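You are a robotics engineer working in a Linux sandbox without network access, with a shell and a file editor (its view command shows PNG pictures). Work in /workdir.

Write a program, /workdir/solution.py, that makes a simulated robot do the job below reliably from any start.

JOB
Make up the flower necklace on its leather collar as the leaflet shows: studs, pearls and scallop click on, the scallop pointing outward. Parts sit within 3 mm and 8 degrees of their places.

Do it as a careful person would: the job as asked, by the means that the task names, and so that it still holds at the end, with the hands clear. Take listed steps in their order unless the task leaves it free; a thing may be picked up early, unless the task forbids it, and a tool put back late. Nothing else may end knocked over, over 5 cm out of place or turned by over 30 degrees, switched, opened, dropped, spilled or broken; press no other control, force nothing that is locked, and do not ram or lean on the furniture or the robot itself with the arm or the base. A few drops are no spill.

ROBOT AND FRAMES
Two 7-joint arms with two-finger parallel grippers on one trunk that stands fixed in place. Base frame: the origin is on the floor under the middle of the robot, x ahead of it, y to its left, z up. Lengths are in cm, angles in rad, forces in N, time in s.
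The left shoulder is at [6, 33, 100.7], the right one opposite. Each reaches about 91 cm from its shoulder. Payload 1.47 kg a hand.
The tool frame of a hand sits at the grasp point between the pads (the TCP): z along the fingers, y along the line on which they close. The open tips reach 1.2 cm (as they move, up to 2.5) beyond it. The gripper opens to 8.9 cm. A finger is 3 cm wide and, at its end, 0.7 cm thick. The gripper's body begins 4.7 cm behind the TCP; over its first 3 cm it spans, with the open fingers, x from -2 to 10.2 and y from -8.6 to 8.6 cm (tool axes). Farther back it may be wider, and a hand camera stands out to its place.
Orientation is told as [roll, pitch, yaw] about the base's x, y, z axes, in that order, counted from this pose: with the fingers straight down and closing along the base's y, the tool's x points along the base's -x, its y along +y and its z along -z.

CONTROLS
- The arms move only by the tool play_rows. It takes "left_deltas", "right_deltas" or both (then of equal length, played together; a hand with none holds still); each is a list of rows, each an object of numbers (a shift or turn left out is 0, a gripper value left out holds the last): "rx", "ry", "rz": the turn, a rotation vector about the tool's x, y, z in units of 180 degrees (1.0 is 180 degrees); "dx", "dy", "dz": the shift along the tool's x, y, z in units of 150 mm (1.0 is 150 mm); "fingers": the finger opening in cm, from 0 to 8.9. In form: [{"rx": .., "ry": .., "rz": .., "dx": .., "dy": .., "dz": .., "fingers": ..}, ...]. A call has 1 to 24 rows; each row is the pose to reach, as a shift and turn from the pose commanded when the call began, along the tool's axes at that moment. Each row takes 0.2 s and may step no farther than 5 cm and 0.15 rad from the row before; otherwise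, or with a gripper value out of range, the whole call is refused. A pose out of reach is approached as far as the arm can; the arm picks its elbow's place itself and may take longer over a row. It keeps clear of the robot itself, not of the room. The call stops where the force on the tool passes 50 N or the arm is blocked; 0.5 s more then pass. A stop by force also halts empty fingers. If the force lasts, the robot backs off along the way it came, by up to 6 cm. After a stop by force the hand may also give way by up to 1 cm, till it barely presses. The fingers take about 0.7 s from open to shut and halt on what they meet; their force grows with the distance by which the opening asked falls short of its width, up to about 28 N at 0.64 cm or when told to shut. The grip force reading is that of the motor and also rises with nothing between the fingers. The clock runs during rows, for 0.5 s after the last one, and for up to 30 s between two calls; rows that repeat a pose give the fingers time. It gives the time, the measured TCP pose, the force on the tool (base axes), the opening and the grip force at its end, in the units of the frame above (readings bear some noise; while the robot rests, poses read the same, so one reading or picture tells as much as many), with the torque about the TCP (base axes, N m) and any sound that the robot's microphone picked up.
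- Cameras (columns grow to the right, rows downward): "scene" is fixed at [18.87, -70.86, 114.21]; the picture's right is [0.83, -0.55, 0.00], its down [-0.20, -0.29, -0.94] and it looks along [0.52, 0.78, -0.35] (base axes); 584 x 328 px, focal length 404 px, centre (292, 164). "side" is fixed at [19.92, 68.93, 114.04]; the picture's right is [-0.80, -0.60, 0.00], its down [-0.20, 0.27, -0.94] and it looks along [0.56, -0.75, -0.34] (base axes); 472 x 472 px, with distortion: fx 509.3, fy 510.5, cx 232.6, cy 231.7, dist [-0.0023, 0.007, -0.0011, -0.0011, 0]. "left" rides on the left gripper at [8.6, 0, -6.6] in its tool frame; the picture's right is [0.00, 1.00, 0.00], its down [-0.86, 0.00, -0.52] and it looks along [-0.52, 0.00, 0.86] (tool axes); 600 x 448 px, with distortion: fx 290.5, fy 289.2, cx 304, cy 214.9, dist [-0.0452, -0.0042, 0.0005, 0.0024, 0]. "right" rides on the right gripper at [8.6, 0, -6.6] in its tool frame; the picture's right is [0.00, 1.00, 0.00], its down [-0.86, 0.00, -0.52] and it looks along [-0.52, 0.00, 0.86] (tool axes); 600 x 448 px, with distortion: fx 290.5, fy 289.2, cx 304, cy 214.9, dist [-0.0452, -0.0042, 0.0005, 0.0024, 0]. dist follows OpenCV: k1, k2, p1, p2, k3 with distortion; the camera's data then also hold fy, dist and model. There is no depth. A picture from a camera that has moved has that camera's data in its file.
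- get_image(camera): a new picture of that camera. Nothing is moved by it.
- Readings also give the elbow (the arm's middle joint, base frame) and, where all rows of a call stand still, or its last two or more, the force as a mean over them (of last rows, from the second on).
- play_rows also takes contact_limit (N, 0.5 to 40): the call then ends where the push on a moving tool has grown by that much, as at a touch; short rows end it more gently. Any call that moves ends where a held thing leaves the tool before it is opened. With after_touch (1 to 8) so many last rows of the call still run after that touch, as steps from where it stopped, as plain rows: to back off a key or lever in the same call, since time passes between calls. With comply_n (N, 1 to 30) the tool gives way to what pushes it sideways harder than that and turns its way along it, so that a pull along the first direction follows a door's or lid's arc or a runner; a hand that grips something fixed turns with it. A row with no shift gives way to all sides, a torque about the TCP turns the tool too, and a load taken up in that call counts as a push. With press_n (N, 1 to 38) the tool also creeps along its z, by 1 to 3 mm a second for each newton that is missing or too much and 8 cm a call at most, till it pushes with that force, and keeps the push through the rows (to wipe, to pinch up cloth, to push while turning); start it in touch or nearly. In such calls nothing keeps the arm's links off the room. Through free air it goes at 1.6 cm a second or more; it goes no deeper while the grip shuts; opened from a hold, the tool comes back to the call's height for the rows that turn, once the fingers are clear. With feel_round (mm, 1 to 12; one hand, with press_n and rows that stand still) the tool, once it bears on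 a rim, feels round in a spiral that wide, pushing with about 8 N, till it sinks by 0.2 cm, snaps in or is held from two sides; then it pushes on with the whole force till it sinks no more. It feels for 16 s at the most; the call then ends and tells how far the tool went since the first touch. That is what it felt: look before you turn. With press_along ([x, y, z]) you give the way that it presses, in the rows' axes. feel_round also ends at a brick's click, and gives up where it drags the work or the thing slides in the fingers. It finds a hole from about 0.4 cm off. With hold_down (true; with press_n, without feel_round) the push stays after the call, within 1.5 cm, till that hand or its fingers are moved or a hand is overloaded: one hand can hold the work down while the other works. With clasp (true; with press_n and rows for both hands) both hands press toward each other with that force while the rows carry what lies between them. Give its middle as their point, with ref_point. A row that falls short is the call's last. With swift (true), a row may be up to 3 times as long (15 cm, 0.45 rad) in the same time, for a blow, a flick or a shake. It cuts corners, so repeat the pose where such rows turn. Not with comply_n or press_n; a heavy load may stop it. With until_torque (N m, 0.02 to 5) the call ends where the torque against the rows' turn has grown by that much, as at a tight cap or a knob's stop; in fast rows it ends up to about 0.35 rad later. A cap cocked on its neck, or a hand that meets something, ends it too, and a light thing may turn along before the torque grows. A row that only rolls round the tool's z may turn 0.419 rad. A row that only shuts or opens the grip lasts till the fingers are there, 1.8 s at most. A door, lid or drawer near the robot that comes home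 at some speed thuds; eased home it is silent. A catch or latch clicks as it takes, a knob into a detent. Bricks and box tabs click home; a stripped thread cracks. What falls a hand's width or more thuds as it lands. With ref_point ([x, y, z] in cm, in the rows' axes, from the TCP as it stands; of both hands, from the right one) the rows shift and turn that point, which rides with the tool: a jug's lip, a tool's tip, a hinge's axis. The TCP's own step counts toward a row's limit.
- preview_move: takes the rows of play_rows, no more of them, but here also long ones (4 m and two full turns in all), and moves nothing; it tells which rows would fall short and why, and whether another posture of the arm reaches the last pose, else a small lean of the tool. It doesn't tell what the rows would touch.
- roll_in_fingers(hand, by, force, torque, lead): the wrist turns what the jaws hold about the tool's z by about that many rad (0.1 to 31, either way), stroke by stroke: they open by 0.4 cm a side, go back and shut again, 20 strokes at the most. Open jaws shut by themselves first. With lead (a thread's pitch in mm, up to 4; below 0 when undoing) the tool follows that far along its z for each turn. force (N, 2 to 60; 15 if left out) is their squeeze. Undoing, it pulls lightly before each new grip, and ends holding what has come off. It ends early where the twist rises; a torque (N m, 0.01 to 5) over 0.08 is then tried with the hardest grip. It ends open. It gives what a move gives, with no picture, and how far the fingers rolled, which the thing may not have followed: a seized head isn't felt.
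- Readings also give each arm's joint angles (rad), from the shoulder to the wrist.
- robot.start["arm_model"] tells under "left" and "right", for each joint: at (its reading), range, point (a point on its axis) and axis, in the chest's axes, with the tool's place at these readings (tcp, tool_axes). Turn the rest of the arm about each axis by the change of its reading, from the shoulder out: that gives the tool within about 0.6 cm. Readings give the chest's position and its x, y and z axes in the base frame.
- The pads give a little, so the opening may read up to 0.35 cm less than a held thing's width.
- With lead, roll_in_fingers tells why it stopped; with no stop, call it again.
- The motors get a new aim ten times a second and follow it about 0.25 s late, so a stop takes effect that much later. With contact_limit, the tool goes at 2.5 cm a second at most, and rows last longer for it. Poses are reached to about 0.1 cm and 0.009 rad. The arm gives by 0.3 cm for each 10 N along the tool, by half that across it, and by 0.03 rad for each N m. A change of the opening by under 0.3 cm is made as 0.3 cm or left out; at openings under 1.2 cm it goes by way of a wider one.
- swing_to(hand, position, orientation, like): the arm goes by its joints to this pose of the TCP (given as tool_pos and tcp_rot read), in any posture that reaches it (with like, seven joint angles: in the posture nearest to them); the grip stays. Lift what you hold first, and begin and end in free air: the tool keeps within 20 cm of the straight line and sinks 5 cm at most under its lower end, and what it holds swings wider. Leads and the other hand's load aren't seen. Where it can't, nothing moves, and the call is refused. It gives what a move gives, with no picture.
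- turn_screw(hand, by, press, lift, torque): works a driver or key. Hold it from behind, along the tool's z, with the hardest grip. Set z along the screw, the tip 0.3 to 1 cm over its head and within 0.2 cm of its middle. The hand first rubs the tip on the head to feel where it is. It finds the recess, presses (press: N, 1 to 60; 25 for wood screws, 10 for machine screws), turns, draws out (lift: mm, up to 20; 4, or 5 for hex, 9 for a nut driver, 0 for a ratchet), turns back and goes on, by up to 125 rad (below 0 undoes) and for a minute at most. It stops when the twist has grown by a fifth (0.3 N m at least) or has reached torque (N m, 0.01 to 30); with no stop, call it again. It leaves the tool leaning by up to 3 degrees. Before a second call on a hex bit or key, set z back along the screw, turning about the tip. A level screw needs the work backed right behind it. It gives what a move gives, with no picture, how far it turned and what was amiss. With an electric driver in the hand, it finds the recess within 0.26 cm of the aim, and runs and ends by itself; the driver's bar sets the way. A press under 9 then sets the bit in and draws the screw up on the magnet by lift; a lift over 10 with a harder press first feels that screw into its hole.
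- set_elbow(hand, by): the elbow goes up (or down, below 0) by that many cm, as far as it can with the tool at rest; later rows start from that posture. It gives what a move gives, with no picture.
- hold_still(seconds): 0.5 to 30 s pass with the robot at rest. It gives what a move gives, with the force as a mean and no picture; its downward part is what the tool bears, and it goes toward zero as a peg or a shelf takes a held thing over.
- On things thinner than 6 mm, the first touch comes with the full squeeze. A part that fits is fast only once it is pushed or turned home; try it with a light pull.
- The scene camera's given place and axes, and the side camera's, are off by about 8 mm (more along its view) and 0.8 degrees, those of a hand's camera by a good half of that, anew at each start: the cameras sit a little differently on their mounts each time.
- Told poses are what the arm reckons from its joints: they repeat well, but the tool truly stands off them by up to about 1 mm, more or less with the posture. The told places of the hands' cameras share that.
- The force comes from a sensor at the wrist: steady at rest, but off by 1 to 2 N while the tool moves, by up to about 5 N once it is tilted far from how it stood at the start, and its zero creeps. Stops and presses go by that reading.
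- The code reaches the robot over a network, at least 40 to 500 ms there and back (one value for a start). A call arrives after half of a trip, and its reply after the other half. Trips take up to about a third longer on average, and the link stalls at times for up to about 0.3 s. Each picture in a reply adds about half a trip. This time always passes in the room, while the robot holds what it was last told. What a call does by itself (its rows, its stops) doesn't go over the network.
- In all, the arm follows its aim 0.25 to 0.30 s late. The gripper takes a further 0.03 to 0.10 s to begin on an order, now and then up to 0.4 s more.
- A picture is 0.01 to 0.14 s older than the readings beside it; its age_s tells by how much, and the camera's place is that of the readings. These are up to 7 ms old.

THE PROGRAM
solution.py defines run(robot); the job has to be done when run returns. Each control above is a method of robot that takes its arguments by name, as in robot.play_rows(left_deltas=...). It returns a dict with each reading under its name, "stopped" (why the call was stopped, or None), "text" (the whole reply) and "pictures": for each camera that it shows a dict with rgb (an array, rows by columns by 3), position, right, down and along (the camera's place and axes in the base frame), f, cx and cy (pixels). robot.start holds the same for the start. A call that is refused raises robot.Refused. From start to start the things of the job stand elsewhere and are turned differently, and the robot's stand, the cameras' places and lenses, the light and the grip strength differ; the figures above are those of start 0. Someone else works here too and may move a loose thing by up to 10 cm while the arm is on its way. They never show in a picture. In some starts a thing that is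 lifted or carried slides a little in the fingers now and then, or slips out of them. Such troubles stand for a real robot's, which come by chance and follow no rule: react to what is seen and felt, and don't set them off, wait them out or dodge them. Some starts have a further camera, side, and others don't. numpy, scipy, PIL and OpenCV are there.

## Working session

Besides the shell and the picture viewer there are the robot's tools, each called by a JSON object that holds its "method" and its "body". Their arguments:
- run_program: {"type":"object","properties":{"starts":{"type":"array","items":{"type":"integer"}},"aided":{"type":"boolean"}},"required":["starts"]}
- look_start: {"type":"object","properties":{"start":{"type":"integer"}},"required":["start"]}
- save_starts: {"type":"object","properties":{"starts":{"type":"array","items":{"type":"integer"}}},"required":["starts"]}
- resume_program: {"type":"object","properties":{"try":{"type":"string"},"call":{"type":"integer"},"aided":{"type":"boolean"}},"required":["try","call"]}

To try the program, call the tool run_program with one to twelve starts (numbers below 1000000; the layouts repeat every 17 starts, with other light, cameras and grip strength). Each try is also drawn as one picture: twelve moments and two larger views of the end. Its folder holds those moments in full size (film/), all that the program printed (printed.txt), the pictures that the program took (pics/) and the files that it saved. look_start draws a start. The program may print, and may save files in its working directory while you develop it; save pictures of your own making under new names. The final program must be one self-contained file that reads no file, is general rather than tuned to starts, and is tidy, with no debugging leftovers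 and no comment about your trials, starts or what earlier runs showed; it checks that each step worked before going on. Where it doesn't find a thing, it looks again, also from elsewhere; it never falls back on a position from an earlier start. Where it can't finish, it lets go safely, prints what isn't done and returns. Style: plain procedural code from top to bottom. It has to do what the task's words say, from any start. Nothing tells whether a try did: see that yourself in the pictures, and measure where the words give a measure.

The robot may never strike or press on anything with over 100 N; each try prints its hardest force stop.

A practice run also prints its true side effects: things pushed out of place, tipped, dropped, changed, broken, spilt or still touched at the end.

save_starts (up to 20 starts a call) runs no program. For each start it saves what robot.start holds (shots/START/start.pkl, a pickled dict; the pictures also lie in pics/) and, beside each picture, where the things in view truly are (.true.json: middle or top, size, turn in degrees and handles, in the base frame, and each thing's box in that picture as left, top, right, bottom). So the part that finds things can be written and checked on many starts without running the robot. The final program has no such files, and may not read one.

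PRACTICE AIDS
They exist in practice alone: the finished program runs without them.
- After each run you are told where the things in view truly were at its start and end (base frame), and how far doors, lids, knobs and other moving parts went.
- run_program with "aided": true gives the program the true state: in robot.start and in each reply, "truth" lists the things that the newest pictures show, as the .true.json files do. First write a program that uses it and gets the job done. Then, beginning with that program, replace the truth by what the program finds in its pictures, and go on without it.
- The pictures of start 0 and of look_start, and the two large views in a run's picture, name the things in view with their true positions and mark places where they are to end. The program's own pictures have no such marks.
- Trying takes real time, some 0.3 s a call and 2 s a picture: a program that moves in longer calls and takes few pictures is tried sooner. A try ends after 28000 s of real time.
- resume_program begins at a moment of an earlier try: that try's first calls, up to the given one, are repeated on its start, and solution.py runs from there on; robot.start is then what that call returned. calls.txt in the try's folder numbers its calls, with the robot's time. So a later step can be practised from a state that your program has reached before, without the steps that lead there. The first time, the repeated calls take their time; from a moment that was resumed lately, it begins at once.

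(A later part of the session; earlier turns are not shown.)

```bash
cd /workdir/src; cat 10_base* 30_parts*
```

```text
"""Makes up the flower necklace on its leather collar, in the leaflet's order.

Lengths are in cm, angles in rad. The pose of a thing is [x, y, z, yaw], with z at its underside
(the collar's: at its top). A hand's stance is a heading and a lean: it leans toward its heading
to reach farther, with its camera on that side, so that the camera looks steeply between the pads.
"""
import cv2
import numpy as np
from scipy.ndimage import gaussian_filter, gaussian_filter1d
from scipy.optimize import least_squares
from scipy.spatial import cKDTree
from scipy.spatial.transform import Rotation

UP = np.array([0.0, 0.0, 1.0])
SIDE = {"left": 1.0, "right": -1.0}

# The collar in its own frame (x toward the neck opening): two rows of stitches, and the posts.
_OUT, _IN = np.linspace(-1, 1, 112), np.linspace(-1.797, 1.797, 70)
OUTER_ROW = np.c_[np.polyval([-0.513, 3.932, -14.342, 24.778, -8.713], _OUT ** 2),
                  _OUT * np.polyval([0.09, -1.475, 8.046, -20.937, 21.845], _OUT ** 2)]
INNER_ROW = np.c_[4.335 - 6.223 * np.cos(_IN), 6.223 * np.sin(_IN)]
STITCHES = np.c_[np.r_[OUTER_ROW, INNER_ROW], np.zeros(182)]
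TALL_POSTS = [(1.87, 7.66), (-2.49, 4.955), (-4.3, 0.0), (-2.49, -4.955), (1.87, -7.66)]
PEARL_POSTS = [(5.19, 6.88), (-1.87, 8.54), (-6.745, 3.6), (-6.745, -3.6), (-1.87, -8.54), (5.19, -6.88)]
SCALLOP_POST = (-8.12, 0.0)
TALL, SHORT = 1.45, 0.55
# What stands up from the board, as (x, y, radius, top): collar, neck ring, neck disc, locating pins, posts.
FIXTURES = ([(0.4, 0.0, 9.4, 0.0), (4.335, 0.0, 6.4, 0.0), (4.335, 0.0, 5.85, 0.4)]
            + [(x, y * side, 0.3, 0.3) for x, y in ((-5.95, 7.6), (2.95, 9.5)) for side in (1, -1)]
            + [(x, y, 0.22, TALL) for x, y in TALL_POSTS] + [(x, y, 0.22, SHORT) for x, y in PEARL_POSTS + [SCALLOP_POST]])
TABLE, TRAY, BOARD = -1.6, -0.75, -0.4  # heights of these surfaces from the collar's top
BOARD_HALF = 13.2
LEATHER = np.array([165.0, 112.0, 70.0])  # the collar's colour in neutral light

RADIUS = {"yellow flower": 1.5, "white flower": 1.7, "red flower": 2.0, "stud": 0.71, "pearl": 0.69, "scallop": 0.7}
HEIGHT = {"yellow flower": 0.9, "white flower": 0.9, "red flower": 0.9, "stud": 1.35, "pearl": 1.3, "scallop": 0.9}
ROUND = ("stud", "pearl")
FLOWERS = ["yellow flower", "white flower", "red flower", "white flower", "yellow flower"]
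# The leaflet's steps 2 to 5. Each place is (part, its pose on the collar, height of the post's top).
STEPS = [[(kind, (x, y, 0.0, np.pi / 2), TALL) for kind, (x, y) in zip(FLOWERS, TALL_POSTS)],
         [("stud", (*TALL_POSTS[k], 0.9, 0.0), TALL) for k in (4, 3, 0, 1, 2)],
         [("pearl", (x, y, 0.0, 0.0), SHORT) for x, y in PEARL_POSTS],
         [("scallop", (*SCALLOP_POST, 0.0, np.pi), SHORT)]]
# Spots to look at for parts (ahead of and outward from the collar): first the trays, then all around.
SEARCH = [[(-1, 22), (-3, 38)], [(-2, 2), (-13, 10), (-13, 30), (-5, 48), (8, 33), (8, 15)]]
PARKED = np.array([59.0, 44.0, 96.0])  # where the left hand waits; the right one waits opposite
EASY_POSTURE = [0.1, 0.1, -0.1, 2.0, 0.0, 0.8, 0.0]
ATTEMPTS = 16
GAPE = 1.0  # the fingers open this much wider than a part to take it
TIP_GAP = 0.1  # the finger tips stay this far above a held part's underside
TOUCH_GIVE = 0.14  # by this much the arm reads lower than it is after a light touch
LOW_LEAN, BACK_LEAN = 1.15, -0.25  # the hand's farthest leans that keep its body and camera off the table
PRESS_POINT = np.array([-0.6, 0.0, 2.47])  # the point of the shut finger tips that presses, in the tool's frame


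# ------------------------------------------------------------------ geometry

def wrap(angle, period=2 * np.pi):
    return (angle + period / 2) % period - period / 2


def toward(heading):
    return np.array([np.cos(heading), np.sin(heading), 0.0])


def turn_z(yaw):
    c, s = np.cos(yaw), np.sin(yaw)
    return np.array([[c, -s, 0.0], [s, c, 0.0], [0.0, 0.0, 1.0]])


def placed(points, pose):
    """Points of a thing's own frame, in the base frame."""
    return np.asarray(points, float) @ turn_z(pose[3]).T + pose[:3]


def on_collar(job, hand, pose):
    """A pose of the collar's frame, in the base frame as this hand sees it."""
    collar = job["collar"][hand]
    return np.r_[placed(pose[:3], collar), collar[3] + pose[3]]


def apart(a, b):
    return np.hypot(a[0] - b[0], a[1] - b[1])


def tool_axes(roll, pitch, yaw):
    return Rotation.from_euler("xyz", [roll, pitch, yaw]).as_matrix() @ np.diag([-1.0, 1.0, -1.0])


def stance(heading, lean):
    return tool_axes(0.0, lean, heading - np.pi)


def heading_of(axes):
    return np.arctan2(axes[0, 1], -axes[1, 1])


def shoulder(hand):
    return np.array([6.0, 33.0 * SIDE[hand], 100.7])


def bearing(hand, point):
    away = point[:2] - shoulder(hand)[:2]
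    return np.arctan2(away[1], away[0])


def stretch(hand, position, axes):
    """The least distance from shoulder to wrist for this tool pose; the straight arm spans 64.9."""
    flange = position - 24.7 * axes[:, 2] - shoulder(hand)
    along = flange @ axes[:, 2]
    return np.hypot(along, np.sqrt(flange @ flange - along ** 2) - 7.6)


def tip_depth(opening):
    """How far the finger tips reach beyond the TCP."""
    return np.interp(opening, [0, 1.4, 2.2, 3.4, 4.6, 6, 8.9], [2.47, 2.53, 2.54, 2.49, 2.37, 2.14, 1.28])


# ------------------------------------------------------------------ motion

def measured(job, hand):
    now = job["now"]
    return np.array(now[hand + "_tool_pos"], float), tool_axes(*now[hand + "_tcp_rot"])


def force(job, hand):
    return np.array(job["now"][hand + "_wrist_force"], float)


def play(job, hand, poses, fingers=None, **options):
    """Plays tool poses as rows. job["aim"] follows the commanded pose, from which rows count."""
    start, axes = job["aim"][hand]
    rows = []
    for position, goal in poses:
        shift = axes.T @ (position - start) / 15.0
        turn = Rotation.from_matrix(axes.T @ goal).as_rotvec() / np.pi
        row = dict(zip(("dx", "dy", "dz", "rx", "ry", "rz"), map(float, np.r_[shift, turn])))
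        rows.append(row if fingers is None else dict(row, fingers=float(fingers)))
    try:
        job["now"] = job["robot"].play_rows(**{hand + "_deltas": rows}, **options)
    except job["robot"].Refused:
        note("REFUSED", rows[:2])  #dbg
        return False
    job["clicks"] += "snap" in job["now"]["text"]
    trace(job, hand, options)  #dbg
    position, axes = measured(job, hand)
    if not job["now"]["stopped"] and np.linalg.norm(position - poses[-1][0]) < 0.2:
        position = (position + poses[-1][0]) / 2
        axes = axes @ Rotation.from_rotvec(Rotation.from_matrix(axes.T @ poses[-1][1]).as_rotvec() / 2).as_matrix()
    job["aim"][hand] = (position, axes)
    return not job["now"]["stopped"]


def move(job, hand, goals, fingers=None, step=3.0, settle=1, **options):
    """Straight moves through the goals, each (position, axes). False if a force stopped them."""
    position, axes = job["aim"][hand]
    poses = []
    for goal, goal_axes in goals:
        turn = Rotation.from_matrix(axes.T @ goal_axes).as_rotvec()
        count = int(max(1, np.ceil(np.linalg.norm(goal - position) / step), np.ceil(np.linalg.norm(turn) / 0.13)))
        for part in np.arange(1, count + 1) / count:
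            poses.append((position + (goal - position) * part, axes @ Rotation.from_rotvec(turn * part).as_matrix()))
        position, axes = goal, goal_axes
    while poses:
        batch, poses = poses[:24 - settle], poses[24 - settle:]
        if not play(job, hand, batch + batch[-1:] * (0 if poses else settle), fingers, **options):
            return False
    return True


def shift(job, hand, by, **options):
    position, axes = job["aim"][hand]
    return move(job, hand, [(position + by, axes)], **options)


def set_fingers(job, hand, opening):
    play(job, hand, [job["aim"][hand]] * 3, opening)


def wrist_twist(job, hand):
    """The hand's heading from the arm's bearing; the wrist's last joint tells which way round."""
    position, axes = job["aim"][hand]
    guess = job["now"][hand + "_joint angles"][6] * SIDE[hand]
    return guess + wrap(heading_of(axes) - bearing(hand, position) - guess)


def travel(job, hand, position, heading, lean, height, **options):
    """Up to the height, across while the wrist turns within its range, and down to the position. True if it arrives."""
    start, axes = job["aim"][hand]
    height = max(height, position[2])
    twist, start_lean = wrist_twist(job, hand), np.arcsin(np.clip(axes[2, 0], -1, 1))
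    end_twist = wrap(heading - bearing(hand, position))
    begin, end = np.r_[start[:2], max(height, start[2])], np.r_[position[:2], height]
    goals = [(begin, axes)] if begin[2] > start[2] + 0.1 else []
    count = int(max(1, np.linalg.norm(end - begin) // 9, abs(end_twist - twist) // 0.5))
    for part in np.arange(1, count + 1) / count:
        point = begin + (end - begin) * part
        goals.append((point, stance(bearing(hand, point) + twist + (end_twist - twist) * part,
                                    start_lean + (lean - start_lean) * part)))
    if height > position[2] + 0.01:
        goals.append((position, stance(heading, lean)))
    moved = move(job, hand, goals, **options)
    if np.linalg.norm(job["aim"][hand][0] - position) > 0.2: note("SHORT", moved, job["aim"][hand][0] - position, position)  #dbg
    return moved and np.linalg.norm(job["aim"][hand][0] - position) < 0.5


def awkward(job, hand):
    """Whether the arm's elbow is turned so far out or in that its joints soon meet their ends."""
    joints = job["now"][hand + "_joint angles"]
    return max(abs(joints[0]), abs(joints[2]), abs(joints[4])) > 1.3 or joints[1] < -0.6


def park(job, hand):
    """Takes a hand up and to its own side, clear of the work and of the other hand. True if it is there."""
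    spot = PARKED * [1, SIDE[hand], 1]
    if np.linalg.norm(job["aim"][hand][0] - spot) > 2:
        shift(job, hand, max(0.0, (spot[2] if awkward(job, hand) else 88.0) - job["aim"][hand][0][2]) * UP)
        if not awkward(job, hand):
            travel(job, hand, spot, 0.0, 0.2, spot[2], step=4.0)
    if job["aim"][hand][0][2] > spot[2] - 5 and (awkward(job, hand) or np.linalg.norm(job["aim"][hand][0] - spot) > 2):
        try:
            job["now"] = job["robot"].swing_to(hand=hand, position=spot.tolist(), orientation=[0.0, 0.2, np.pi], like=EASY_POSTURE)
            trace(job, hand, "swing")  #dbg
            job["aim"][hand] = measured(job, hand)
        except job["robot"].Refused as why:
            print(f"The {hand} arm cannot swing aside: {why}")
            travel(job, hand, spot, 0.0, 0.2, spot[2], step=4.0)
        note("SWUNG", hand, job["aim"][hand][0], job["now"][hand + "_joint angles"])  #dbg
    return np.linalg.norm(job["aim"][hand][0] - spot) < 8


def take_turn(job, hand):
    """Makes room for this hand and eases its posture. False if the other hand stays in the way."""
    if awkward(job, hand):
        park(job, hand)
    return park(job, "left" if hand == "right" else "right")


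# ------------------------------------------------------------------ the parts

def lathe(profile, at=(0.0, 0.0, 0.0)):
    return np.array([radius * toward(angle) + z * UP + at for radius, z in profile for angle in np.arange(24) * np.pi / 12])


def dome(radius, foot, top, power=2.0):
    angles = np.linspace(0, 1.5, 7)
    return list(zip(radius * np.cos(angles) ** (2 / power), foot + (top - foot) * np.sin(angles) ** (2 / power)))


def convex_pieces(kind):
    """A part's shape in its own frame, as clouds of points whose hulls make it up."""
    if kind == "pearl":
        return [lathe([(0.467, 0.0), (0.618, 0.3)] + dome(0.679, 0.595, 1.29, 2.36))]
    if kind == "stud":
        return [lathe([(0.665, 0.44)] + dome(0.67, 0.62, 1.32, 2.7))]
    if kind == "scallop":
        fan = [(1.07, 0, 0) + 2.165 * toward(a) for a in np.linspace(-1.025, 1.025, 9)] + [(0.55, 0.63, 0), (0.55, -0.63, 0)]
        return [lathe(dome(0.712, 0.78, 0.9)), np.r_[fan, fan + 0.72 * UP]]
    petal = dome(0.356 * RADIUS[kind], 0.477, 0.96) + dome(0.356 * RADIUS[kind], 0.477, 0.0)[1:]
    return [lathe(petal, 0.65 * RADIUS[kind] * toward(k * np.pi / 3)) for k in range(6)] + [lathe([(0.65, 0.0), (0.65, 0.9)])]


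SHAPES = {kind: convex_pieces(kind) for kind in RADIUS}
# A round part in slices from its underside up, each with 1 if it has the part's colour: its hole and a stud's band have not.
SLICES = {"pearl": [(0, lathe([(0.26, 0.0)])), (1, SHAPES["pearl"][0])],
          "stud": [(0, lathe([(0.26, 0.0)])), (1, lathe([(0.62, 0.0), (0.65, 0.1)])),
                   (0, lathe([(0.71, 0.1), (0.71, 0.44)])), (1, SHAPES["stud"][0])]}
# How a round part can rest, upright first: its tilt, and the way that its top points.
RESTS = [(0.0, 0.0)] + [(tilt, yaw) for tilt in np.radians([77, 90, 107, 135, 160]) for yaw in np.arange(24) * np.pi / 12]


def finger_points(narrowest, widest):
    """Points (tool frame) on the ends of the two fingers, as they move between these openings."""
    tip = tip_depth(narrowest)
    one = np.array([(x, y, tip - up) for x in np.linspace(-1.5, 1.5, 13) for up, thick in ((0, 0.68), (0.9, 0.8), (1.8, 1.1), (3.6, 1.1))
                    for y in np.linspace(narrowest / 2, widest / 2 + thick, 4)])
    return one, one * [1, -1, 1]


def silhouette(shot, kind, pose):
    """The points of a part (own frame) that form its outline in a picture, and the outline's normals."""
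    hulls = []
    position, axes = shot["tool"]
    fingers = [position + side @ axes.T for side in finger_points(shot["opening"], shot["opening"] + 0.3)]
    for piece in SHAPES[kind] + fingers:
        flat = project(shot, placed(piece, pose) if len(hulls) < len(SHAPES[kind]) else piece)
        order = cv2.convexHull(np.float32(flat), returnPoints=False).ravel()
        order = np.r_[order, order[0]]
        sides = np.diff(flat[order], axis=0)
        lengths = np.linalg.norm(sides, axis=1) + 1e-9
        hulls.append((piece[order], flat[order], np.r_[0, np.cumsum(lengths)], sides @ [[0, -1], [1, 0]] / lengths[:, None]))
    points, normals = [], []
    for hull in hulls[:len(SHAPES[kind])]:
        corners, _, way, outward = hull
        marks = np.linspace(0, way[-1], int(np.clip(way[-1] / 1.3, 8, 200)), endpoint=False)
        along = np.stack([np.interp(marks, way, corners[:, k]) for k in range(3)], axis=1)
        pixels, free = project(shot, placed(along, pose)), np.ones(len(marks), bool)
        for other in hulls:
            if other is not hull and other[0][:, 2].max() > corners[:, 2].min():
                free &= (pixels @ other[3].T - (other[1][:-1] * other[3]).sum(axis=1)).max(axis=1) > 1.0
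        points.append(along[free])
        normals.append(outward[np.searchsorted(way, marks, "right") - 1][free])
    return np.concatenate(points), np.concatenate(normals)


def nearest_edges(shot, kind, pixels, normals, reach):
    """The sharpest change of colour along each normal (for a stud: the end of turquoise), and whether there is one."""
    if not len(pixels):
        return pixels, np.zeros(0, bool)
    steps = np.arange(-reach - 1, reach + 1.01, 0.25)
    lines = np.float32(pixels[:, None] + normals[:, None] * steps[:, None])
    tones = np.sqrt(np.maximum(cv2.remap(shot["rgb"], lines, None, cv2.INTER_CUBIC), 0) + 10)
    tones = tones - 0.5 * tones.mean(axis=2, keepdims=True)
    change = tones[:, 8:] - tones[:, :-8]
    change = change @ [0.8, -0.5, -0.3] if kind == "stud" else np.linalg.norm(change, axis=2)
    change = gaussian_filter1d(change, 1.5, axis=1)
    best = change.argmax(axis=1)
    found = (best > 0) & (best < change.shape[1] - 1) & (change.max(axis=1) > 0.5)
    return pixels + normals * steps[4 + best, None], found


def fit_part(shots, kind, pose, z_slack=0.001, yaw_slack=3.0):
    """The pose whose outline suits the pictures best, and the share of the outline that they confirm."""
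    start = pose = np.array(pose, float)
    stiffness = np.array([0.3, 0.3, 1 / z_slack, 1e3 if kind in ROUND else 1 / yaw_slack])
    for reach in (4, 3, 2, 1.5):
        gaps, slopes, count = [], [], 0
        for shot in shots:
            points, normals = silhouette(shot, kind, pose)
            pixels = project(shot, placed(points, pose))
            edges, found = nearest_edges(shot, kind, pixels, normals, reach)
            nudged = np.array([project(shot, placed(points, pose + nudge)) for nudge in np.eye(4) * 1e-3])
            gaps.append(((edges - pixels) * normals).sum(axis=1)[found])
            slopes.append(((nudged - pixels) * normals * 1e3).sum(axis=2).T[found])
            count += len(points)
        gaps, slopes, step = np.concatenate(gaps), np.concatenate(slopes), np.zeros(4)
        for _ in range(6):
            weighted = slopes.T / (1 + ((gaps - slopes @ step) * 3 / reach) ** 2)
            step = np.linalg.solve(weighted @ slopes + np.diag(stiffness ** 2), weighted @ gaps + stiffness ** 2 * (start - pose))
        pose = pose + step
    return pose, (abs(gaps - slopes @ step) < (1.5 if kind == "scallop" else 1.0)).sum() / max(count, 25)


def fine_detail(image):
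    return cv2.GaussianBlur(image, (0, 0), 1.5) - cv2.GaussianBlur(image, (0, 0), 3.0)


def likeness(shot, kind, pose):
    """For each of RESTS: how well a drawing of it matches the picture near the pose, and where the part's middle then shows."""
    middle = pose[:3] + 0.65 * UP
    pixel = project(shot, middle)
    rgb = cv2.resize(cv2.getRectSubPix(shot["rgb"], (66, 66), pixel), None, fx=3, fy=3, interpolation=cv2.INTER_CUBIC)
    seen = fine_detail(rgb[..., 2] if kind == "pearl" else np.maximum(rgb[..., 1] - rgb[..., 0], 0))
    matches = []
    for rest in RESTS:
        axes, drawing = Rotation.from_euler("yz", rest).as_matrix(), np.zeros((120, 120), np.float32)
        for shade, points in SLICES[kind][::1 if (shot["place"] - middle) @ axes[:, 2] > 0 else -1]:
            corners = (project(shot, middle + (points - 0.65 * UP) @ axes.T) - pixel) * 3 + 60
            cv2.fillConvexPoly(drawing, cv2.convexHull(np.int32(corners)), shade)
        drawing = fine_detail(cv2.GaussianBlur(drawing, (0, 0), 2.0))
        _, score, _, corner = cv2.minMaxLoc(cv2.matchTemplate(seen, drawing, cv2.TM_CCOEFF_NORMED))
        matches.append((score, *on_level(shot, pixel + np.array(corner) / 3 - 13, middle[2])[0]))
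    return np.array(matches)


def colour_maps(rgb):
    """Where a plan view (0.1 cm a pixel) has each of the parts' colours."""
    tone = np.log(rgb + 8)
    warm, gold = tone[..., 0] - tone[..., 1], tone[..., 1] - tone[..., 2]
    ground = cv2.medianBlur(np.uint8(np.clip(rgb[..., 2], 0, 255)), 61)
    white = (abs(warm - 0.05) < 0.15) & (abs(gold - 0.05) < 0.16) & (rgb[..., 2] > 1.3 * ground + 5)
    pink = (abs(warm - 0.37) < 0.23) & (gold < 0.22) & (rgb[..., 0] > 85)
    return {"red flower": (warm > 0.6) & (gold < 0.5), "white flower": white, "yellow flower": (gold > 0.72) & (warm < 0.45),
            "scallop": pink | white, "stud": warm < -0.45, "pearl": white}


def spot_parts(shot, middle, half, least, stray=None):
    """The parts within half of the middle, about on its level, of whose outline the picture confirms that share.
    For the kind that has gone astray, and may lean or lie on its side, a poorer likeness will do."""
    grid = level_grid(middle[:3] + 0.6 * UP, half + 3, 0.1)
    maps = colour_maps(sample(shot["rgb"], project(shot, grid)))
    away = np.hypot(*np.mgrid[-30:31, -30:31]) * 0.1
    angles = np.arange(72) * np.pi / 36
    parts = []
    for kind, colour in maps.items():
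        radius = 1.35 if kind == "scallop" else RADIUS[kind]
        inner, outer = away < 0.75 * radius, abs(away - 1.2 * radius - 0.25) < 0.2
        score = cv2.filter2D(np.float32(colour), -1, inner / inner.sum() - outer / outer.sum())
        score = cv2.GaussianBlur(score, (0, 0), 1.5)[30:-30, 30:-30]
        for _ in range(24):
            _, best, _, (column, row) = cv2.minMaxLoc(score)
            if best < (0.55 if kind != stray else 0.35 if kind == "stud" else 0.45):
                break
            cv2.circle(score, (column, row), int(15 * radius), 0, -1)
            row, column = row + 30, column + 30
            pose = np.r_[grid[row, column, :2], middle[2], 0.0]
            if kind in ("pearl", "scallop") and any(name == "white flower" and apart(pose, other) < 1.7 for name, other in parts):
                continue
            around = (np.c_[np.sin(angles), np.cos(angles)] * 10)[None]
            if kind == "scallop":
                cap = sample(np.float32(maps["yellow flower"]), around * 1.8 + [column, row])[0]
                if cap.sum() < 2:
                    continue
                pose[3] = np.angle(-cap @ np.exp(1j * angles))
                pose[:3] -= 1.85 * toward(pose[3])
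            elif "flower" in kind:
                petals = sample(np.float32(colour), around * 0.9 * radius + [column, row])[0]
                pose[3] = np.angle(petals @ np.exp(6j * angles)) / 6
            fitted, support = fit_part([shot], kind, pose, z_slack=0.15)
            if kind == "scallop":  # its ribs can pass for its sides
                fits = [fit_part([shot], kind, fitted + [0, 0, 0, turn], z_slack=0.15) for turn in (0, -0.12, 0.12, -0.24, 0.24)]
                fitted, support = max(fits, key=lambda fit: fit[1])
            SEEN.append((kind, fitted, best, support))  #dbg
            if support > least:
                parts.append((kind, fitted))
            elif kind == stray and (kind == "stud" or support > 0.3):
                parts.append((kind, pose))
    return parts
```

```bash
cd /workdir/src; cat 20_collar.py 40_plan.py
```

```text
# ------------------------------------------------------------------ pictures

def as_shot(picture):
    """A picture with its lens, and its camera's place and axes (rows) as they are told."""
    RAW[0] = picture["rgb"]  #dbg
    place = np.array(picture["position"], float)
    axes = np.array([picture["right"], picture["down"], picture["along"]], float)
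    axes = Rotation.from_matrix(axes).as_matrix()
    lens = np.array([[picture["f"], 0, picture["cx"]], [0, picture.get("fy", picture["f"]), picture["cy"]], [0, 0, 1.0]])
    rgb = np.asarray(picture["rgb"], np.float32)
    return {"raw": rgb, "rgb": rgb, "lens": lens, "dist": np.array(picture.get("dist", np.zeros(5)), float),
            "place": place, "axes": axes}


def balanced(shot, gain):
    """The shot without its colour cast. A channel that is burnt out counts as the brightest one."""
    rgb = shot["raw"] * np.float32(gain)
    return dict(shot, rgb=np.where(shot["raw"] > 245, rgb.max(axis=2, keepdims=True), rgb))


def remounted(shot, error):
    """The shot with its camera shifted and turned, in the camera's own axes."""
    return dict(shot, place=shot["place"] + error[:3] @ shot["axes"],
                axes=Rotation.from_rotvec(error[3:]).as_matrix().T @ shot["axes"])


def photo(job, hand):
    """A new picture from a hand, with the mount's error taken out and with the tool's pose."""
    reply = job["robot"].get_image(camera=hand)
    shot = as_shot(reply["pictures"][hand])
    job["n"] = shot["n"] = job.get("n", 0) + 1  #dbg
    place, axes = shot["place"], shot["axes"]
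    position, tool = measured(job, hand)
    job["mount"][hand].append(np.r_[axes @ (position - place), (axes @ tool).ravel()])
    mount = np.median(job["mount"][hand], axis=0)
    shot["tool"] = (place + mount[:3] @ axes, axes.T @ Rotation.from_matrix(mount[3:].reshape(3, 3)).as_matrix())
    shot["opening"] = job["now"][hand + "_grip_width"]
    keep(job, shot, hand, reply)  #dbg
    return remounted(balanced(shot, job["gain"][hand]), job["eye"][hand])


def project(shot, points):
    """Pixels of base-frame points; those that the lens cannot see land far outside the picture."""
    seen = (points - shot["place"]) @ shot["axes"].T
    depth = np.maximum(seen[..., 2], 1e-3)
    x, y = seen[..., 0] / depth, seen[..., 1] / depth
    r2 = np.minimum(x * x + y * y, 2.5)
    k1, k2, p1, p2, k3 = shot["dist"]
    radial = 1 + r2 * (k1 + r2 * (k2 + r2 * k3))
    x, y = np.clip(x, -3, 3), np.clip(y, -3, 3)
    lens = shot["lens"]
    return np.stack([(x * radial + 2 * p1 * x * y + p2 * (r2 + 2 * x * x)) * lens[0, 0] + lens[0, 2],
                     (y * radial + 2 * p2 * x * y + p1 * (r2 + 2 * y * y)) * lens[1, 1] + lens[1, 2]], axis=-1)


def on_level(shot, pixels, z):
    """Where the rays through the pixels meet the level z."""
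    flat = cv2.undistortPoints(np.array(pixels, float).reshape(-1, 1, 2), shot["lens"], shot["dist"]).reshape(-1, 2)
    rays = np.c_[flat, np.ones(len(flat))] @ shot["axes"]
    return shot["place"] + rays * ((z - shot["place"][2]) / np.minimum(rays[:, 2], -1e-3))[:, None]


def crossing(shots, points):
    """The point nearest to the lines from each shot's camera through its point."""
    rays = [point - shot["place"] for shot, point in zip(shots, points)]
    across = [np.eye(3) - np.outer(ray, ray) / (ray @ ray) for ray in rays]
    return np.linalg.solve(sum(across), sum(part @ shot["place"] for part, shot in zip(across, shots)))


def sample(image, pixels, outside=0):
    return cv2.remap(image, pixels.astype(np.float32), None, cv2.INTER_LINEAR, borderValue=(outside,) * 4)


def level_grid(middle, half, pitch):
    steps = np.arange(-half, half + pitch / 2, pitch)
    x, y = np.meshgrid(middle[0] + steps, middle[1] + steps, indexing="ij")
    return np.stack([x, y, np.full_like(x, middle[2])], axis=-1)


# ------------------------------------------------------------------ the collar

def match_crescent(shot, middle, half, levels, yaws):
    """Score and rough pose of the tan crescent on its dark board, around the middle."""
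    rgb = cv2.GaussianBlur(shot["rgb"], (0, 0), 1.0)
    tan = (rgb[..., 0] - rgb[..., 2]) / (rgb.sum(axis=2) + 30)
    outline = np.r_[OUTER_ROW * 1.03, (INNER_ROW[::-1] - [4.335, 0]) * 0.96 + [4.335, 0]]
    grids = [level_grid([middle[0], middle[1], z], half + 11, 0.25) for z in levels]
    plans = [sample(tan, project(shot, grid)) for grid in grids]
    best = (-1.0, None)
    for yaw in yaws:
        pattern = np.zeros((89, 89), np.float32)
        corners = (outline @ turn_z(yaw)[:2, :2].T * 4 + 44)[:, ::-1]
        cv2.fillPoly(pattern, [np.int32(corners * 16)], 1, cv2.LINE_8, 4)
        for grid, plan in zip(grids, plans):
            _, score, _, (column, row) = cv2.minMaxLoc(cv2.matchTemplate(plan, pattern, cv2.TM_CCOEFF_NORMED))
            if score > best[0]:
                best = (score, np.r_[grid[row + 44, column + 44], yaw])
    return best


def bright_dots(shot):
    """Sub-pixel places of small pale dots on tan ground."""
    rgb = shot["rgb"]
    pale = cv2.GaussianBlur(np.log(0.6 * rgb[..., 2] + 0.4 * rgb[..., 1] + 15), (0, 0), 1.0)
    xx, yy, xy = (cv2.Sobel(pale, -1, dx, dy, scale=0.25) for dx, dy in ((2, 0), (0, 2), (1, 1)))
    peak = -(xx + yy) / 2
    roundness = peak - np.hypot((xx - yy) / 2, xy)
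    ground = cv2.GaussianBlur(rgb, (0, 0), 2.0)
    found = (peak == cv2.dilate(peak, np.ones((3, 3)))) & (roundness > 0.006) & (peak > 0.015)
    found &= ground[..., 0] > 1.25 * ground[..., 2]
    found &= peak > 0.3 * np.sort(peak[found])[-100:].min(initial=1.0)
    row, column = np.nonzero(found[3:-3, 3:-3])
    row, column = row + 3, column + 3
    middle = peak[row, column]
    dots = []
    for at, before, after in ((column, peak[row, column - 1], peak[row, column + 1]),
                              (row, peak[row - 1, column], peak[row + 1, column])):
        dots.append(at + (after - before) / (2 * (2 * middle - before - after) + 1e-9))
    return np.array(dots).T


def pair_stitches(shot, collar, dots, reach):
    """The stitches that have a dot within reach (pixels), and those dots."""
    gap, nearest = cKDTree(dots).query(project(shot, placed(STITCHES, collar)))
    return STITCHES[gap < reach], dots[nearest[gap < reach]]


def lock_stitches(shot, collar):
    """Pairs stitches with dots from a rough pose, first row to row and then one to one."""
    dots = bright_dots(shot)
    if len(dots) < 40:
        return STITCHES[:0], dots[:0]
    rows = np.r_[OUTER_ROW, INNER_ROW]
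    normals = np.r_[np.gradient(OUTER_ROW, axis=0), np.gradient(INNER_ROW, axis=0)] @ [[0, -1], [1, 0]]
    normals /= np.linalg.norm(normals, axis=1)[:, None]
    tree, error = cKDTree(rows), np.zeros(6)
    stiffness = np.array([0.1, 0.1, 0.1, 3, 3, 1])

    def in_plan(error, pixels):
        return ((on_level(remounted(shot, error), pixels, collar[2]) - collar[:3]) @ turn_z(collar[3]))[:, :2]

    for reach in (0.45, 0.3, 0.2, 0.12, 0.07):
        points = in_plan(error, dots)
        gap, j = tree.query(points)
        near = (gap < 0.25 + reach) & (abs(((points - rows[j]) * normals[j]).sum(axis=1)) < reach)
        j, pixels = j[near], dots[near]
        if len(j) < 30:
            return STITCHES[:0], dots[:0]
        error = least_squares(lambda e: np.r_[((in_plan(e, pixels) - rows[j]) * normals[j]).sum(axis=1), e * stiffness * reach],
                              error, loss="soft_l1", f_scale=reach / 4).x
    shot = remounted(shot, error)
    trials = []
    for yaw in np.arange(-0.06, 0.061, 0.004):
        for sideways in np.arange(-0.12, 0.121, 0.04):
            trial = np.r_[placed([0, sideways, 0], collar), collar[3] + yaw]
            trials.append((len(pair_stitches(shot, trial, dots, 1.0)[0]), tuple(trial)))
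    collar, error = np.array(max(trials)[1]), np.zeros(6)
    for reach in (1.5, 1.0, 0.8):
        stitches, pixels = pair_stitches(remounted(shot, error), collar, dots, reach)
        if len(stitches) < 20:
            break
        error = least_squares(lambda e: (project(remounted(shot, e), placed(stitches, collar)) - pixels).ravel(), error).x
    return stitches, pixels


def solve_mount(views, collar):
    """The camera's mounting error and the collar's pose that explain all the views' stitches."""
    def misfit(x):
        slack = x[10:].reshape(-1, 6)
        pixels = [(project(remounted(remounted(shot, x[:6]), own), placed(stitches, x[6:10])) - dots).ravel()
                  for (shot, stitches, dots), own in zip(views, slack)]
        return np.concatenate(pixels + [(slack * [15, 15, 15, 500, 500, 500]).ravel(), x[:6] * [0.3, 0.3, 0.3, 20, 20, 20]])

    x = least_squares(misfit, np.r_[np.zeros(6), collar, np.zeros(6 * len(views))], x_scale="jac").x
    return x[:6], x[6:10], abs(x[10:].reshape(-1, 6)[:, :3]).max(axis=1)


def track_collar(job, hand, shot):
    """Renews the collar's pose, which has some play between its pins, from the stitches in a picture."""
    home, last, dots = job["home"][hand], job["collar"][hand], bright_dots(shot)
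    if len(dots) < 25:
        return
    points, best = on_level(shot, dots, last[2])[:, :2], (-1.0, last)
    x, y = home[:2, None, None] + np.mgrid[-30:31, -30:31] * 0.02
    for yaw in home[3] + np.arange(-20, 21) * 0.004:  # each pair of a dot and a stitch votes for a shift
        shifts = (points[:, None] - placed(STITCHES, np.r_[home[:3], yaw])[:, :2]).reshape(-1, 2)
        votes = gaussian_filter(np.histogram2d(*shifts[abs(shifts).max(axis=1) < 0.61].T, 61, [(-0.61, 0.61)] * 2)[0], 2.0)
        votes *= np.exp(-2 * ((x - last[0]) ** 2 + (y - last[1]) ** 2 + (7 * (yaw - last[3])) ** 2))
        if votes.max() > best[0]:
            best = (votes.max(), np.array([x.flat[votes.argmax()], y.flat[votes.argmax()], last[2], yaw]))
    pose = best[1]
    for reach in (2.0, 1.3, 1.0):
        stitches, pixels = pair_stitches(shot, pose, dots, reach)
        if len(stitches) < 25:
            note("no stitches", len(stitches))  #dbg
            return
        pose = least_squares(lambda x: np.r_[(project(shot, placed(stitches, x)) - pixels).ravel(), 3 * (x[2] - home[2])],
                             pose, loss="soft_l1", f_scale=0.3).x
    note("collar", len(stitches), pose[:3], "%.3f" % pose[3])  #dbg
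    if apart(pose, home) < 0.7 and abs(pose[3] - home[3]) < 0.09:
        job["collar"] = {name: first + (pose - home) * [1, 1, name == hand, 1] for name, first in job["home"].items()}


def look_from(job, hand, camera, heading, lean):
    """A picture with the hand's camera at that place, or as near to it as the arm reaches."""
    axes = stance(heading, lean)
    position = camera - axes @ [8.6, 0, -6.6]
    inward = -toward(bearing(hand, position))
    while stretch(hand, position, axes) > 63.5 and apart(position, shoulder(hand)) > 40:
        position = position + 0.5 * inward
    travel(job, hand, position, heading, lean, job["collar"][hand][2] + 7, fingers=8.9, settle=2)
    return photo(job, hand)


def look_down(job, hand, spot, heading=None, lean=0.45):
    return look_from(job, hand, spot[:3] + 19 * UP, bearing(hand, spot) if heading is None else heading, lean)


def look_at(job, hand, target, heading, lean, distance):
    return look_from(job, hand, target - distance * stance(heading, lean) @ [-0.52, 0, 0.855], heading, lean)


def find_collar(job):
    """A rough pose of the collar from the fixed cameras, or else from a hand over the table; or None."""
    best = (0.6, None)
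    for camera in [name for name in ("side", "scene", "right", "left") if name in job["robot"].start["pictures"]]:
        if camera in SIDE:
            travel(job, camera, np.array([58.0, 14.0 * SIDE[camera], 98.0]), 0.0, 0.55, 98.0)
        shot = as_shot(job["robot"].get_image(camera=camera)["pictures"][camera])
        found = match_crescent(shot, (68.0, 0.0), 22, np.arange(72.0, 80.1, 2.0), np.arange(-np.pi, np.pi, 0.1))
        note("rough", camera, *found)  #dbg
        best = max(best, found, key=lambda match: match[0])
        if camera in SIDE:
            park(job, camera)
        if best[0] > 0.8:
            break
    return best[1]


def calibrate(job, hand, nearer):
    """Looks at the collar from several sides to learn the camera's true mount and its colour cast."""
    collar, views, leather = job["collar"][hand], [], []
    ahead = bearing(hand, collar)
    for twist, lean, distance in ((0, 0.3, 21), (0, 0.6, 16.5), (1.3, 0.4, 16), (1.3, 0.1, 16), (0, 0.05, 16),
                                  (-1.3, 0.1, 16), (-1.3, 0.4, 16), (-0.6, 0.3, 15), (0.6, 0.3, 15), (0, 0.2, 15)):
        shot = look_at(job, hand, placed([-3.0, 0, 0], collar), ahead + twist, lean, distance - nearer)
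        spread = 0.2 if leather else np.pi
        score, rough = match_crescent(shot, collar, 3 if leather else 8, collar[2] + np.arange(-5, 5.1, 0.5),
                                      collar[3] + np.arange(-spread, spread, 0.05))
        if score < 0.6:
            continue
        if not leather:
            collar = job["collar"][hand] = rough
        patch = project(shot, level_grid(placed([-5.8, 0, 0], rough), 2.0, 0.2))
        leather.append(np.median(sample(shot["raw"], patch), axis=(0, 1)))
        job["gain"][hand] = LEATHER / np.maximum(np.median(leather, axis=0), 1)
        stitches, dots = lock_stitches(balanced(shot, job["gain"][hand]), rough)
        note("view", hand, shot["n"], score, rough, len(stitches))  #dbg
        if len(stitches) >= 70:
            views.append((shot, stitches, dots))
        if len(views) >= 7:
            break
    while len(views) >= 4:
        error, collar, slack = solve_mount(views, collar)
        note("mount", hand, error, collar, slack, np.median(leather, axis=0))  #dbg
        if slack.max() < 0.08:
            job["eye"][hand], job["collar"][hand], job["home"][hand] = error, collar, collar
            return True
        del views[slack.argmax()]
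    return False

# ------------------------------------------------------------------ what lies where

def note_parts(job, hand, shot, middle, half):
    """Renews the list of loose parts around the middle from a picture."""
    seen = spot_parts(shot, middle, half, 0.63, job["stray"])
    for name, pose, _ in job["done"]:
        pixel = project(shot, on_collar(job, hand, pose)[:3] + 0.6 * UP)
        alike = ("pearl", name) if name == "white flower" else (name,)
        seen = [(kind, part) for kind, part in seen
                if kind not in alike or apart(part, on_level(shot, pixel, part[2] + 0.6)[0]) > RADIUS[name] + 0.3]
    kept = [(kind, pose) for kind, pose in job["loose"] if apart(pose, middle) > 4.0
            and not any(kind == name and apart(pose, other) < 1.3 for name, other in seen)]
    job["loose"] = kept + seen


def forget(job, spot):
    job["loose"] = [(kind, pose) for kind, pose in job["loose"] if apart(pose, spot) > 1.0]


def note_ledges(job, hand, shot, kind, middle):
    """Notes where the felt of a tray or the board lies around a part: they stand above the table."""
    collar = job["collar"][hand]
    grid = level_grid([middle[0], middle[1], collar[2] + TRAY], 4.8, 0.4)
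    rgb = sample(cv2.GaussianBlur(shot["rgb"], (0, 0), 2.0), project(shot, grid))
    points = grid[(rgb[..., 0] < 1.1 * rgb[..., 2]) & (rgb[..., 2] > 45)]
    points = points[np.hypot(*(points - middle[:3])[:, :2].T) > RADIUS[kind] + 0.35]
    board = abs((points - collar[:3]) @ turn_z(collar[3])[:, 1]) < BOARD_HALF + 0.5
    job["ledges"] = [(x, y, 0.4 if high else 0.9, collar[2] + (BOARD if high else TRAY)) for (x, y, _), high in zip(points, board)]


def obstacles(job, hand):
    """All known things as upright cylinders: rows of x, y, radius and top."""
    things = list(job["ledges"])
    for x, y, radius, top in FIXTURES:
        x, y, top = placed([x, y, top], job["collar"][hand])
        things.append((x, y, radius, top))
    for kind, pose in job["loose"] + [(kind, on_collar(job, hand, pose)) for kind, pose, _ in job["done"]]:
        things.append((pose[0], pose[1], RADIUS[kind], pose[2] + HEIGHT[kind]))
        if kind == "scallop":
            things.append((*placed([1.7, 0, 0], pose)[:2], 1.75, pose[2] + 0.75))
    return np.array(things)


def safe_height(job, hand, start, end):
    """A level that is clear of everything near the line from start to end."""
    things = obstacles(job, hand)
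    line = np.linspace(start[:2], end[:2], 30)
    near = np.linalg.norm(things[:, None, :2] - line, axis=2).min(axis=1) - things[:, 2] < 4.5
    return max([start[2], end[2], *things[near, 3]]) + 0.7


def free_spot(job, hand):
    """The roomiest of some spots on the board's near corners."""
    things = obstacles(job, hand)
    things = things[things[:, 3] > job["collar"][hand][2] + BOARD + 0.1]
    spots = [on_collar(job, hand, (x, y * SIDE[hand], BOARD, 0))[:3] for x, y in ((-9.7, 10), (-10.3, 7.5), (-7.5, 10.8), (-9.7, -10))]
    return max(spots, key=lambda spot: min(2.5, (np.hypot(*(things[:, :2] - spot[:2]).T) - things[:, 2]).min()))


# ------------------------------------------------------------------ choosing a stance

def rate_stances(job, hand, point, in_tool, openings, headings, lean):
    """How well each heading suits for bringing a point of the tool to the point: reach and room for the fingers."""
    things = obstacles(job, hand)
    away = np.hypot(*(things[:, :2] - point[:2]).T)
    own = (away < 0.6) | ((away < 2.0) & (things[:, 2] == 1.75))
    things = things[~own & (away - things[:, 2] < 5) & (things[:, 3] > point[2] - (0.6 if openings[1] == 0 else -0.2))]
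    fingers = np.concatenate(finger_points(*openings)) - in_tool * [1, 0, 1]
    merits = []
    for heading in headings:
        axes = stance(heading, lean)
        twist, span = abs(wrap(heading - bearing(hand, point))), stretch(hand, point - axes @ in_tool, axes)
        if twist > 2.6 or span > 63.3:
            merits.append(-np.inf)
            continue
        spots = (point + fingers @ axes.T)[:, None]
        beside = np.linalg.norm(spots[..., :2] - things[:, :2], axis=2) - things[:, 2]
        room = np.maximum(beside, 1.5 * (spots[..., 2] - things[:, 3])).min(initial=0.4)
        merits.append(4 * room - 0.2 * twist - 5 * (twist > 1.8) - 0.3 * max(0, span - 62))
    return np.array(merits)


def grasp_point(job, hand, kind, lean):
    """Where in the tool's frame a part's underside is to lie: near the lower corner of the leaning fingers."""
    ahead, up = np.array([np.cos(lean), 0, np.sin(lean)]), np.array([np.sin(lean), 0, -np.cos(lean)])
    widest = (0.48 if "flower" in kind else 0.63) - TIP_GAP  # the pads reach 0.25 below the part's widest level
    inset = min((widest * np.cos(lean) - 0.25) / np.sin(lean), 0.35 if kind == "scallop" else 1.1)
    return np.array([-1.5, job["middle"][hand], tip_depth(2 * RADIUS[kind])]) + inset * ahead - TIP_GAP * up


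def plan_grasp(job, hand, kind, pose, goal, tipped=False):
    """(heading to pick, heading to place, lean), or None. One lean for both keeps the part upright."""
    width, best = 2 * RADIUS[kind], (-np.inf, None)
    turns = np.pi + np.arange(1 if kind == "scallop" else 48) * np.pi / 24
    # A flower's headings fall in groups by how the petals meet the pads; two opposite tips hold best.
    insecure = 0.2 * (np.arange(8) - 4) ** 2 if "flower" in kind else np.zeros(1)
    if tipped:  # each heading is a group of its own; the pads best meet the part's sides or ends
        insecure = abs(np.sin(2 * turns))
    groups = len(insecure)
    for lean in (0.15, 0.22, 0.29, 0.36, 0.43, 0.5, 0.58, 0.68, 0.8):
        in_tool = grasp_point(job, hand, kind, lean)
        picks = rate_stances(job, hand, pose[:3], in_tool, (width, width + GAPE), pose[3] + turns, lean).reshape(-1, groups)
        puts = rate_stances(job, hand, goal[:3], in_tool, (width, width + 0.6), goal[3] + turns, lean).reshape(-1, groups)
        picks += job["vary"] * job["dice"].random(picks.shape)
        merits = picks.max(axis=0) + puts.max(axis=0) - insecure - 1.5 * abs(lean - 0.3)
        k = merits.argmax()
        if merits[k] > best[0]:
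            best = (merits[k], (pose[3] + turns[picks[:, k].argmax() * groups + k], goal[3] + turns[puts[:, k].argmax() * groups + k], lean))
    note("plan", kind, best[0], best[1] and np.r_[wrap(np.array(best[1][:2])), best[1][2]])  #dbg
    return best[1]


def plan_press(job, hand, top):
    """(heading, lean) for pressing on a part's top with the shut fingers, as upright as the arm's reach allows."""
    headings, best = bearing(hand, top) + np.arange(-9, 10) * 0.15, (-np.inf, (bearing(hand, top), 0.45))
    for lean in np.arange(0.02, 0.6, 0.05):
        merits = rate_stances(job, hand, top, PRESS_POINT, (0, 0), headings, lean) - 2 * lean
        if merits.max() > best[0]:
            best = (merits.max(), (headings[merits.argmax()], lean))
    return best[1]
```

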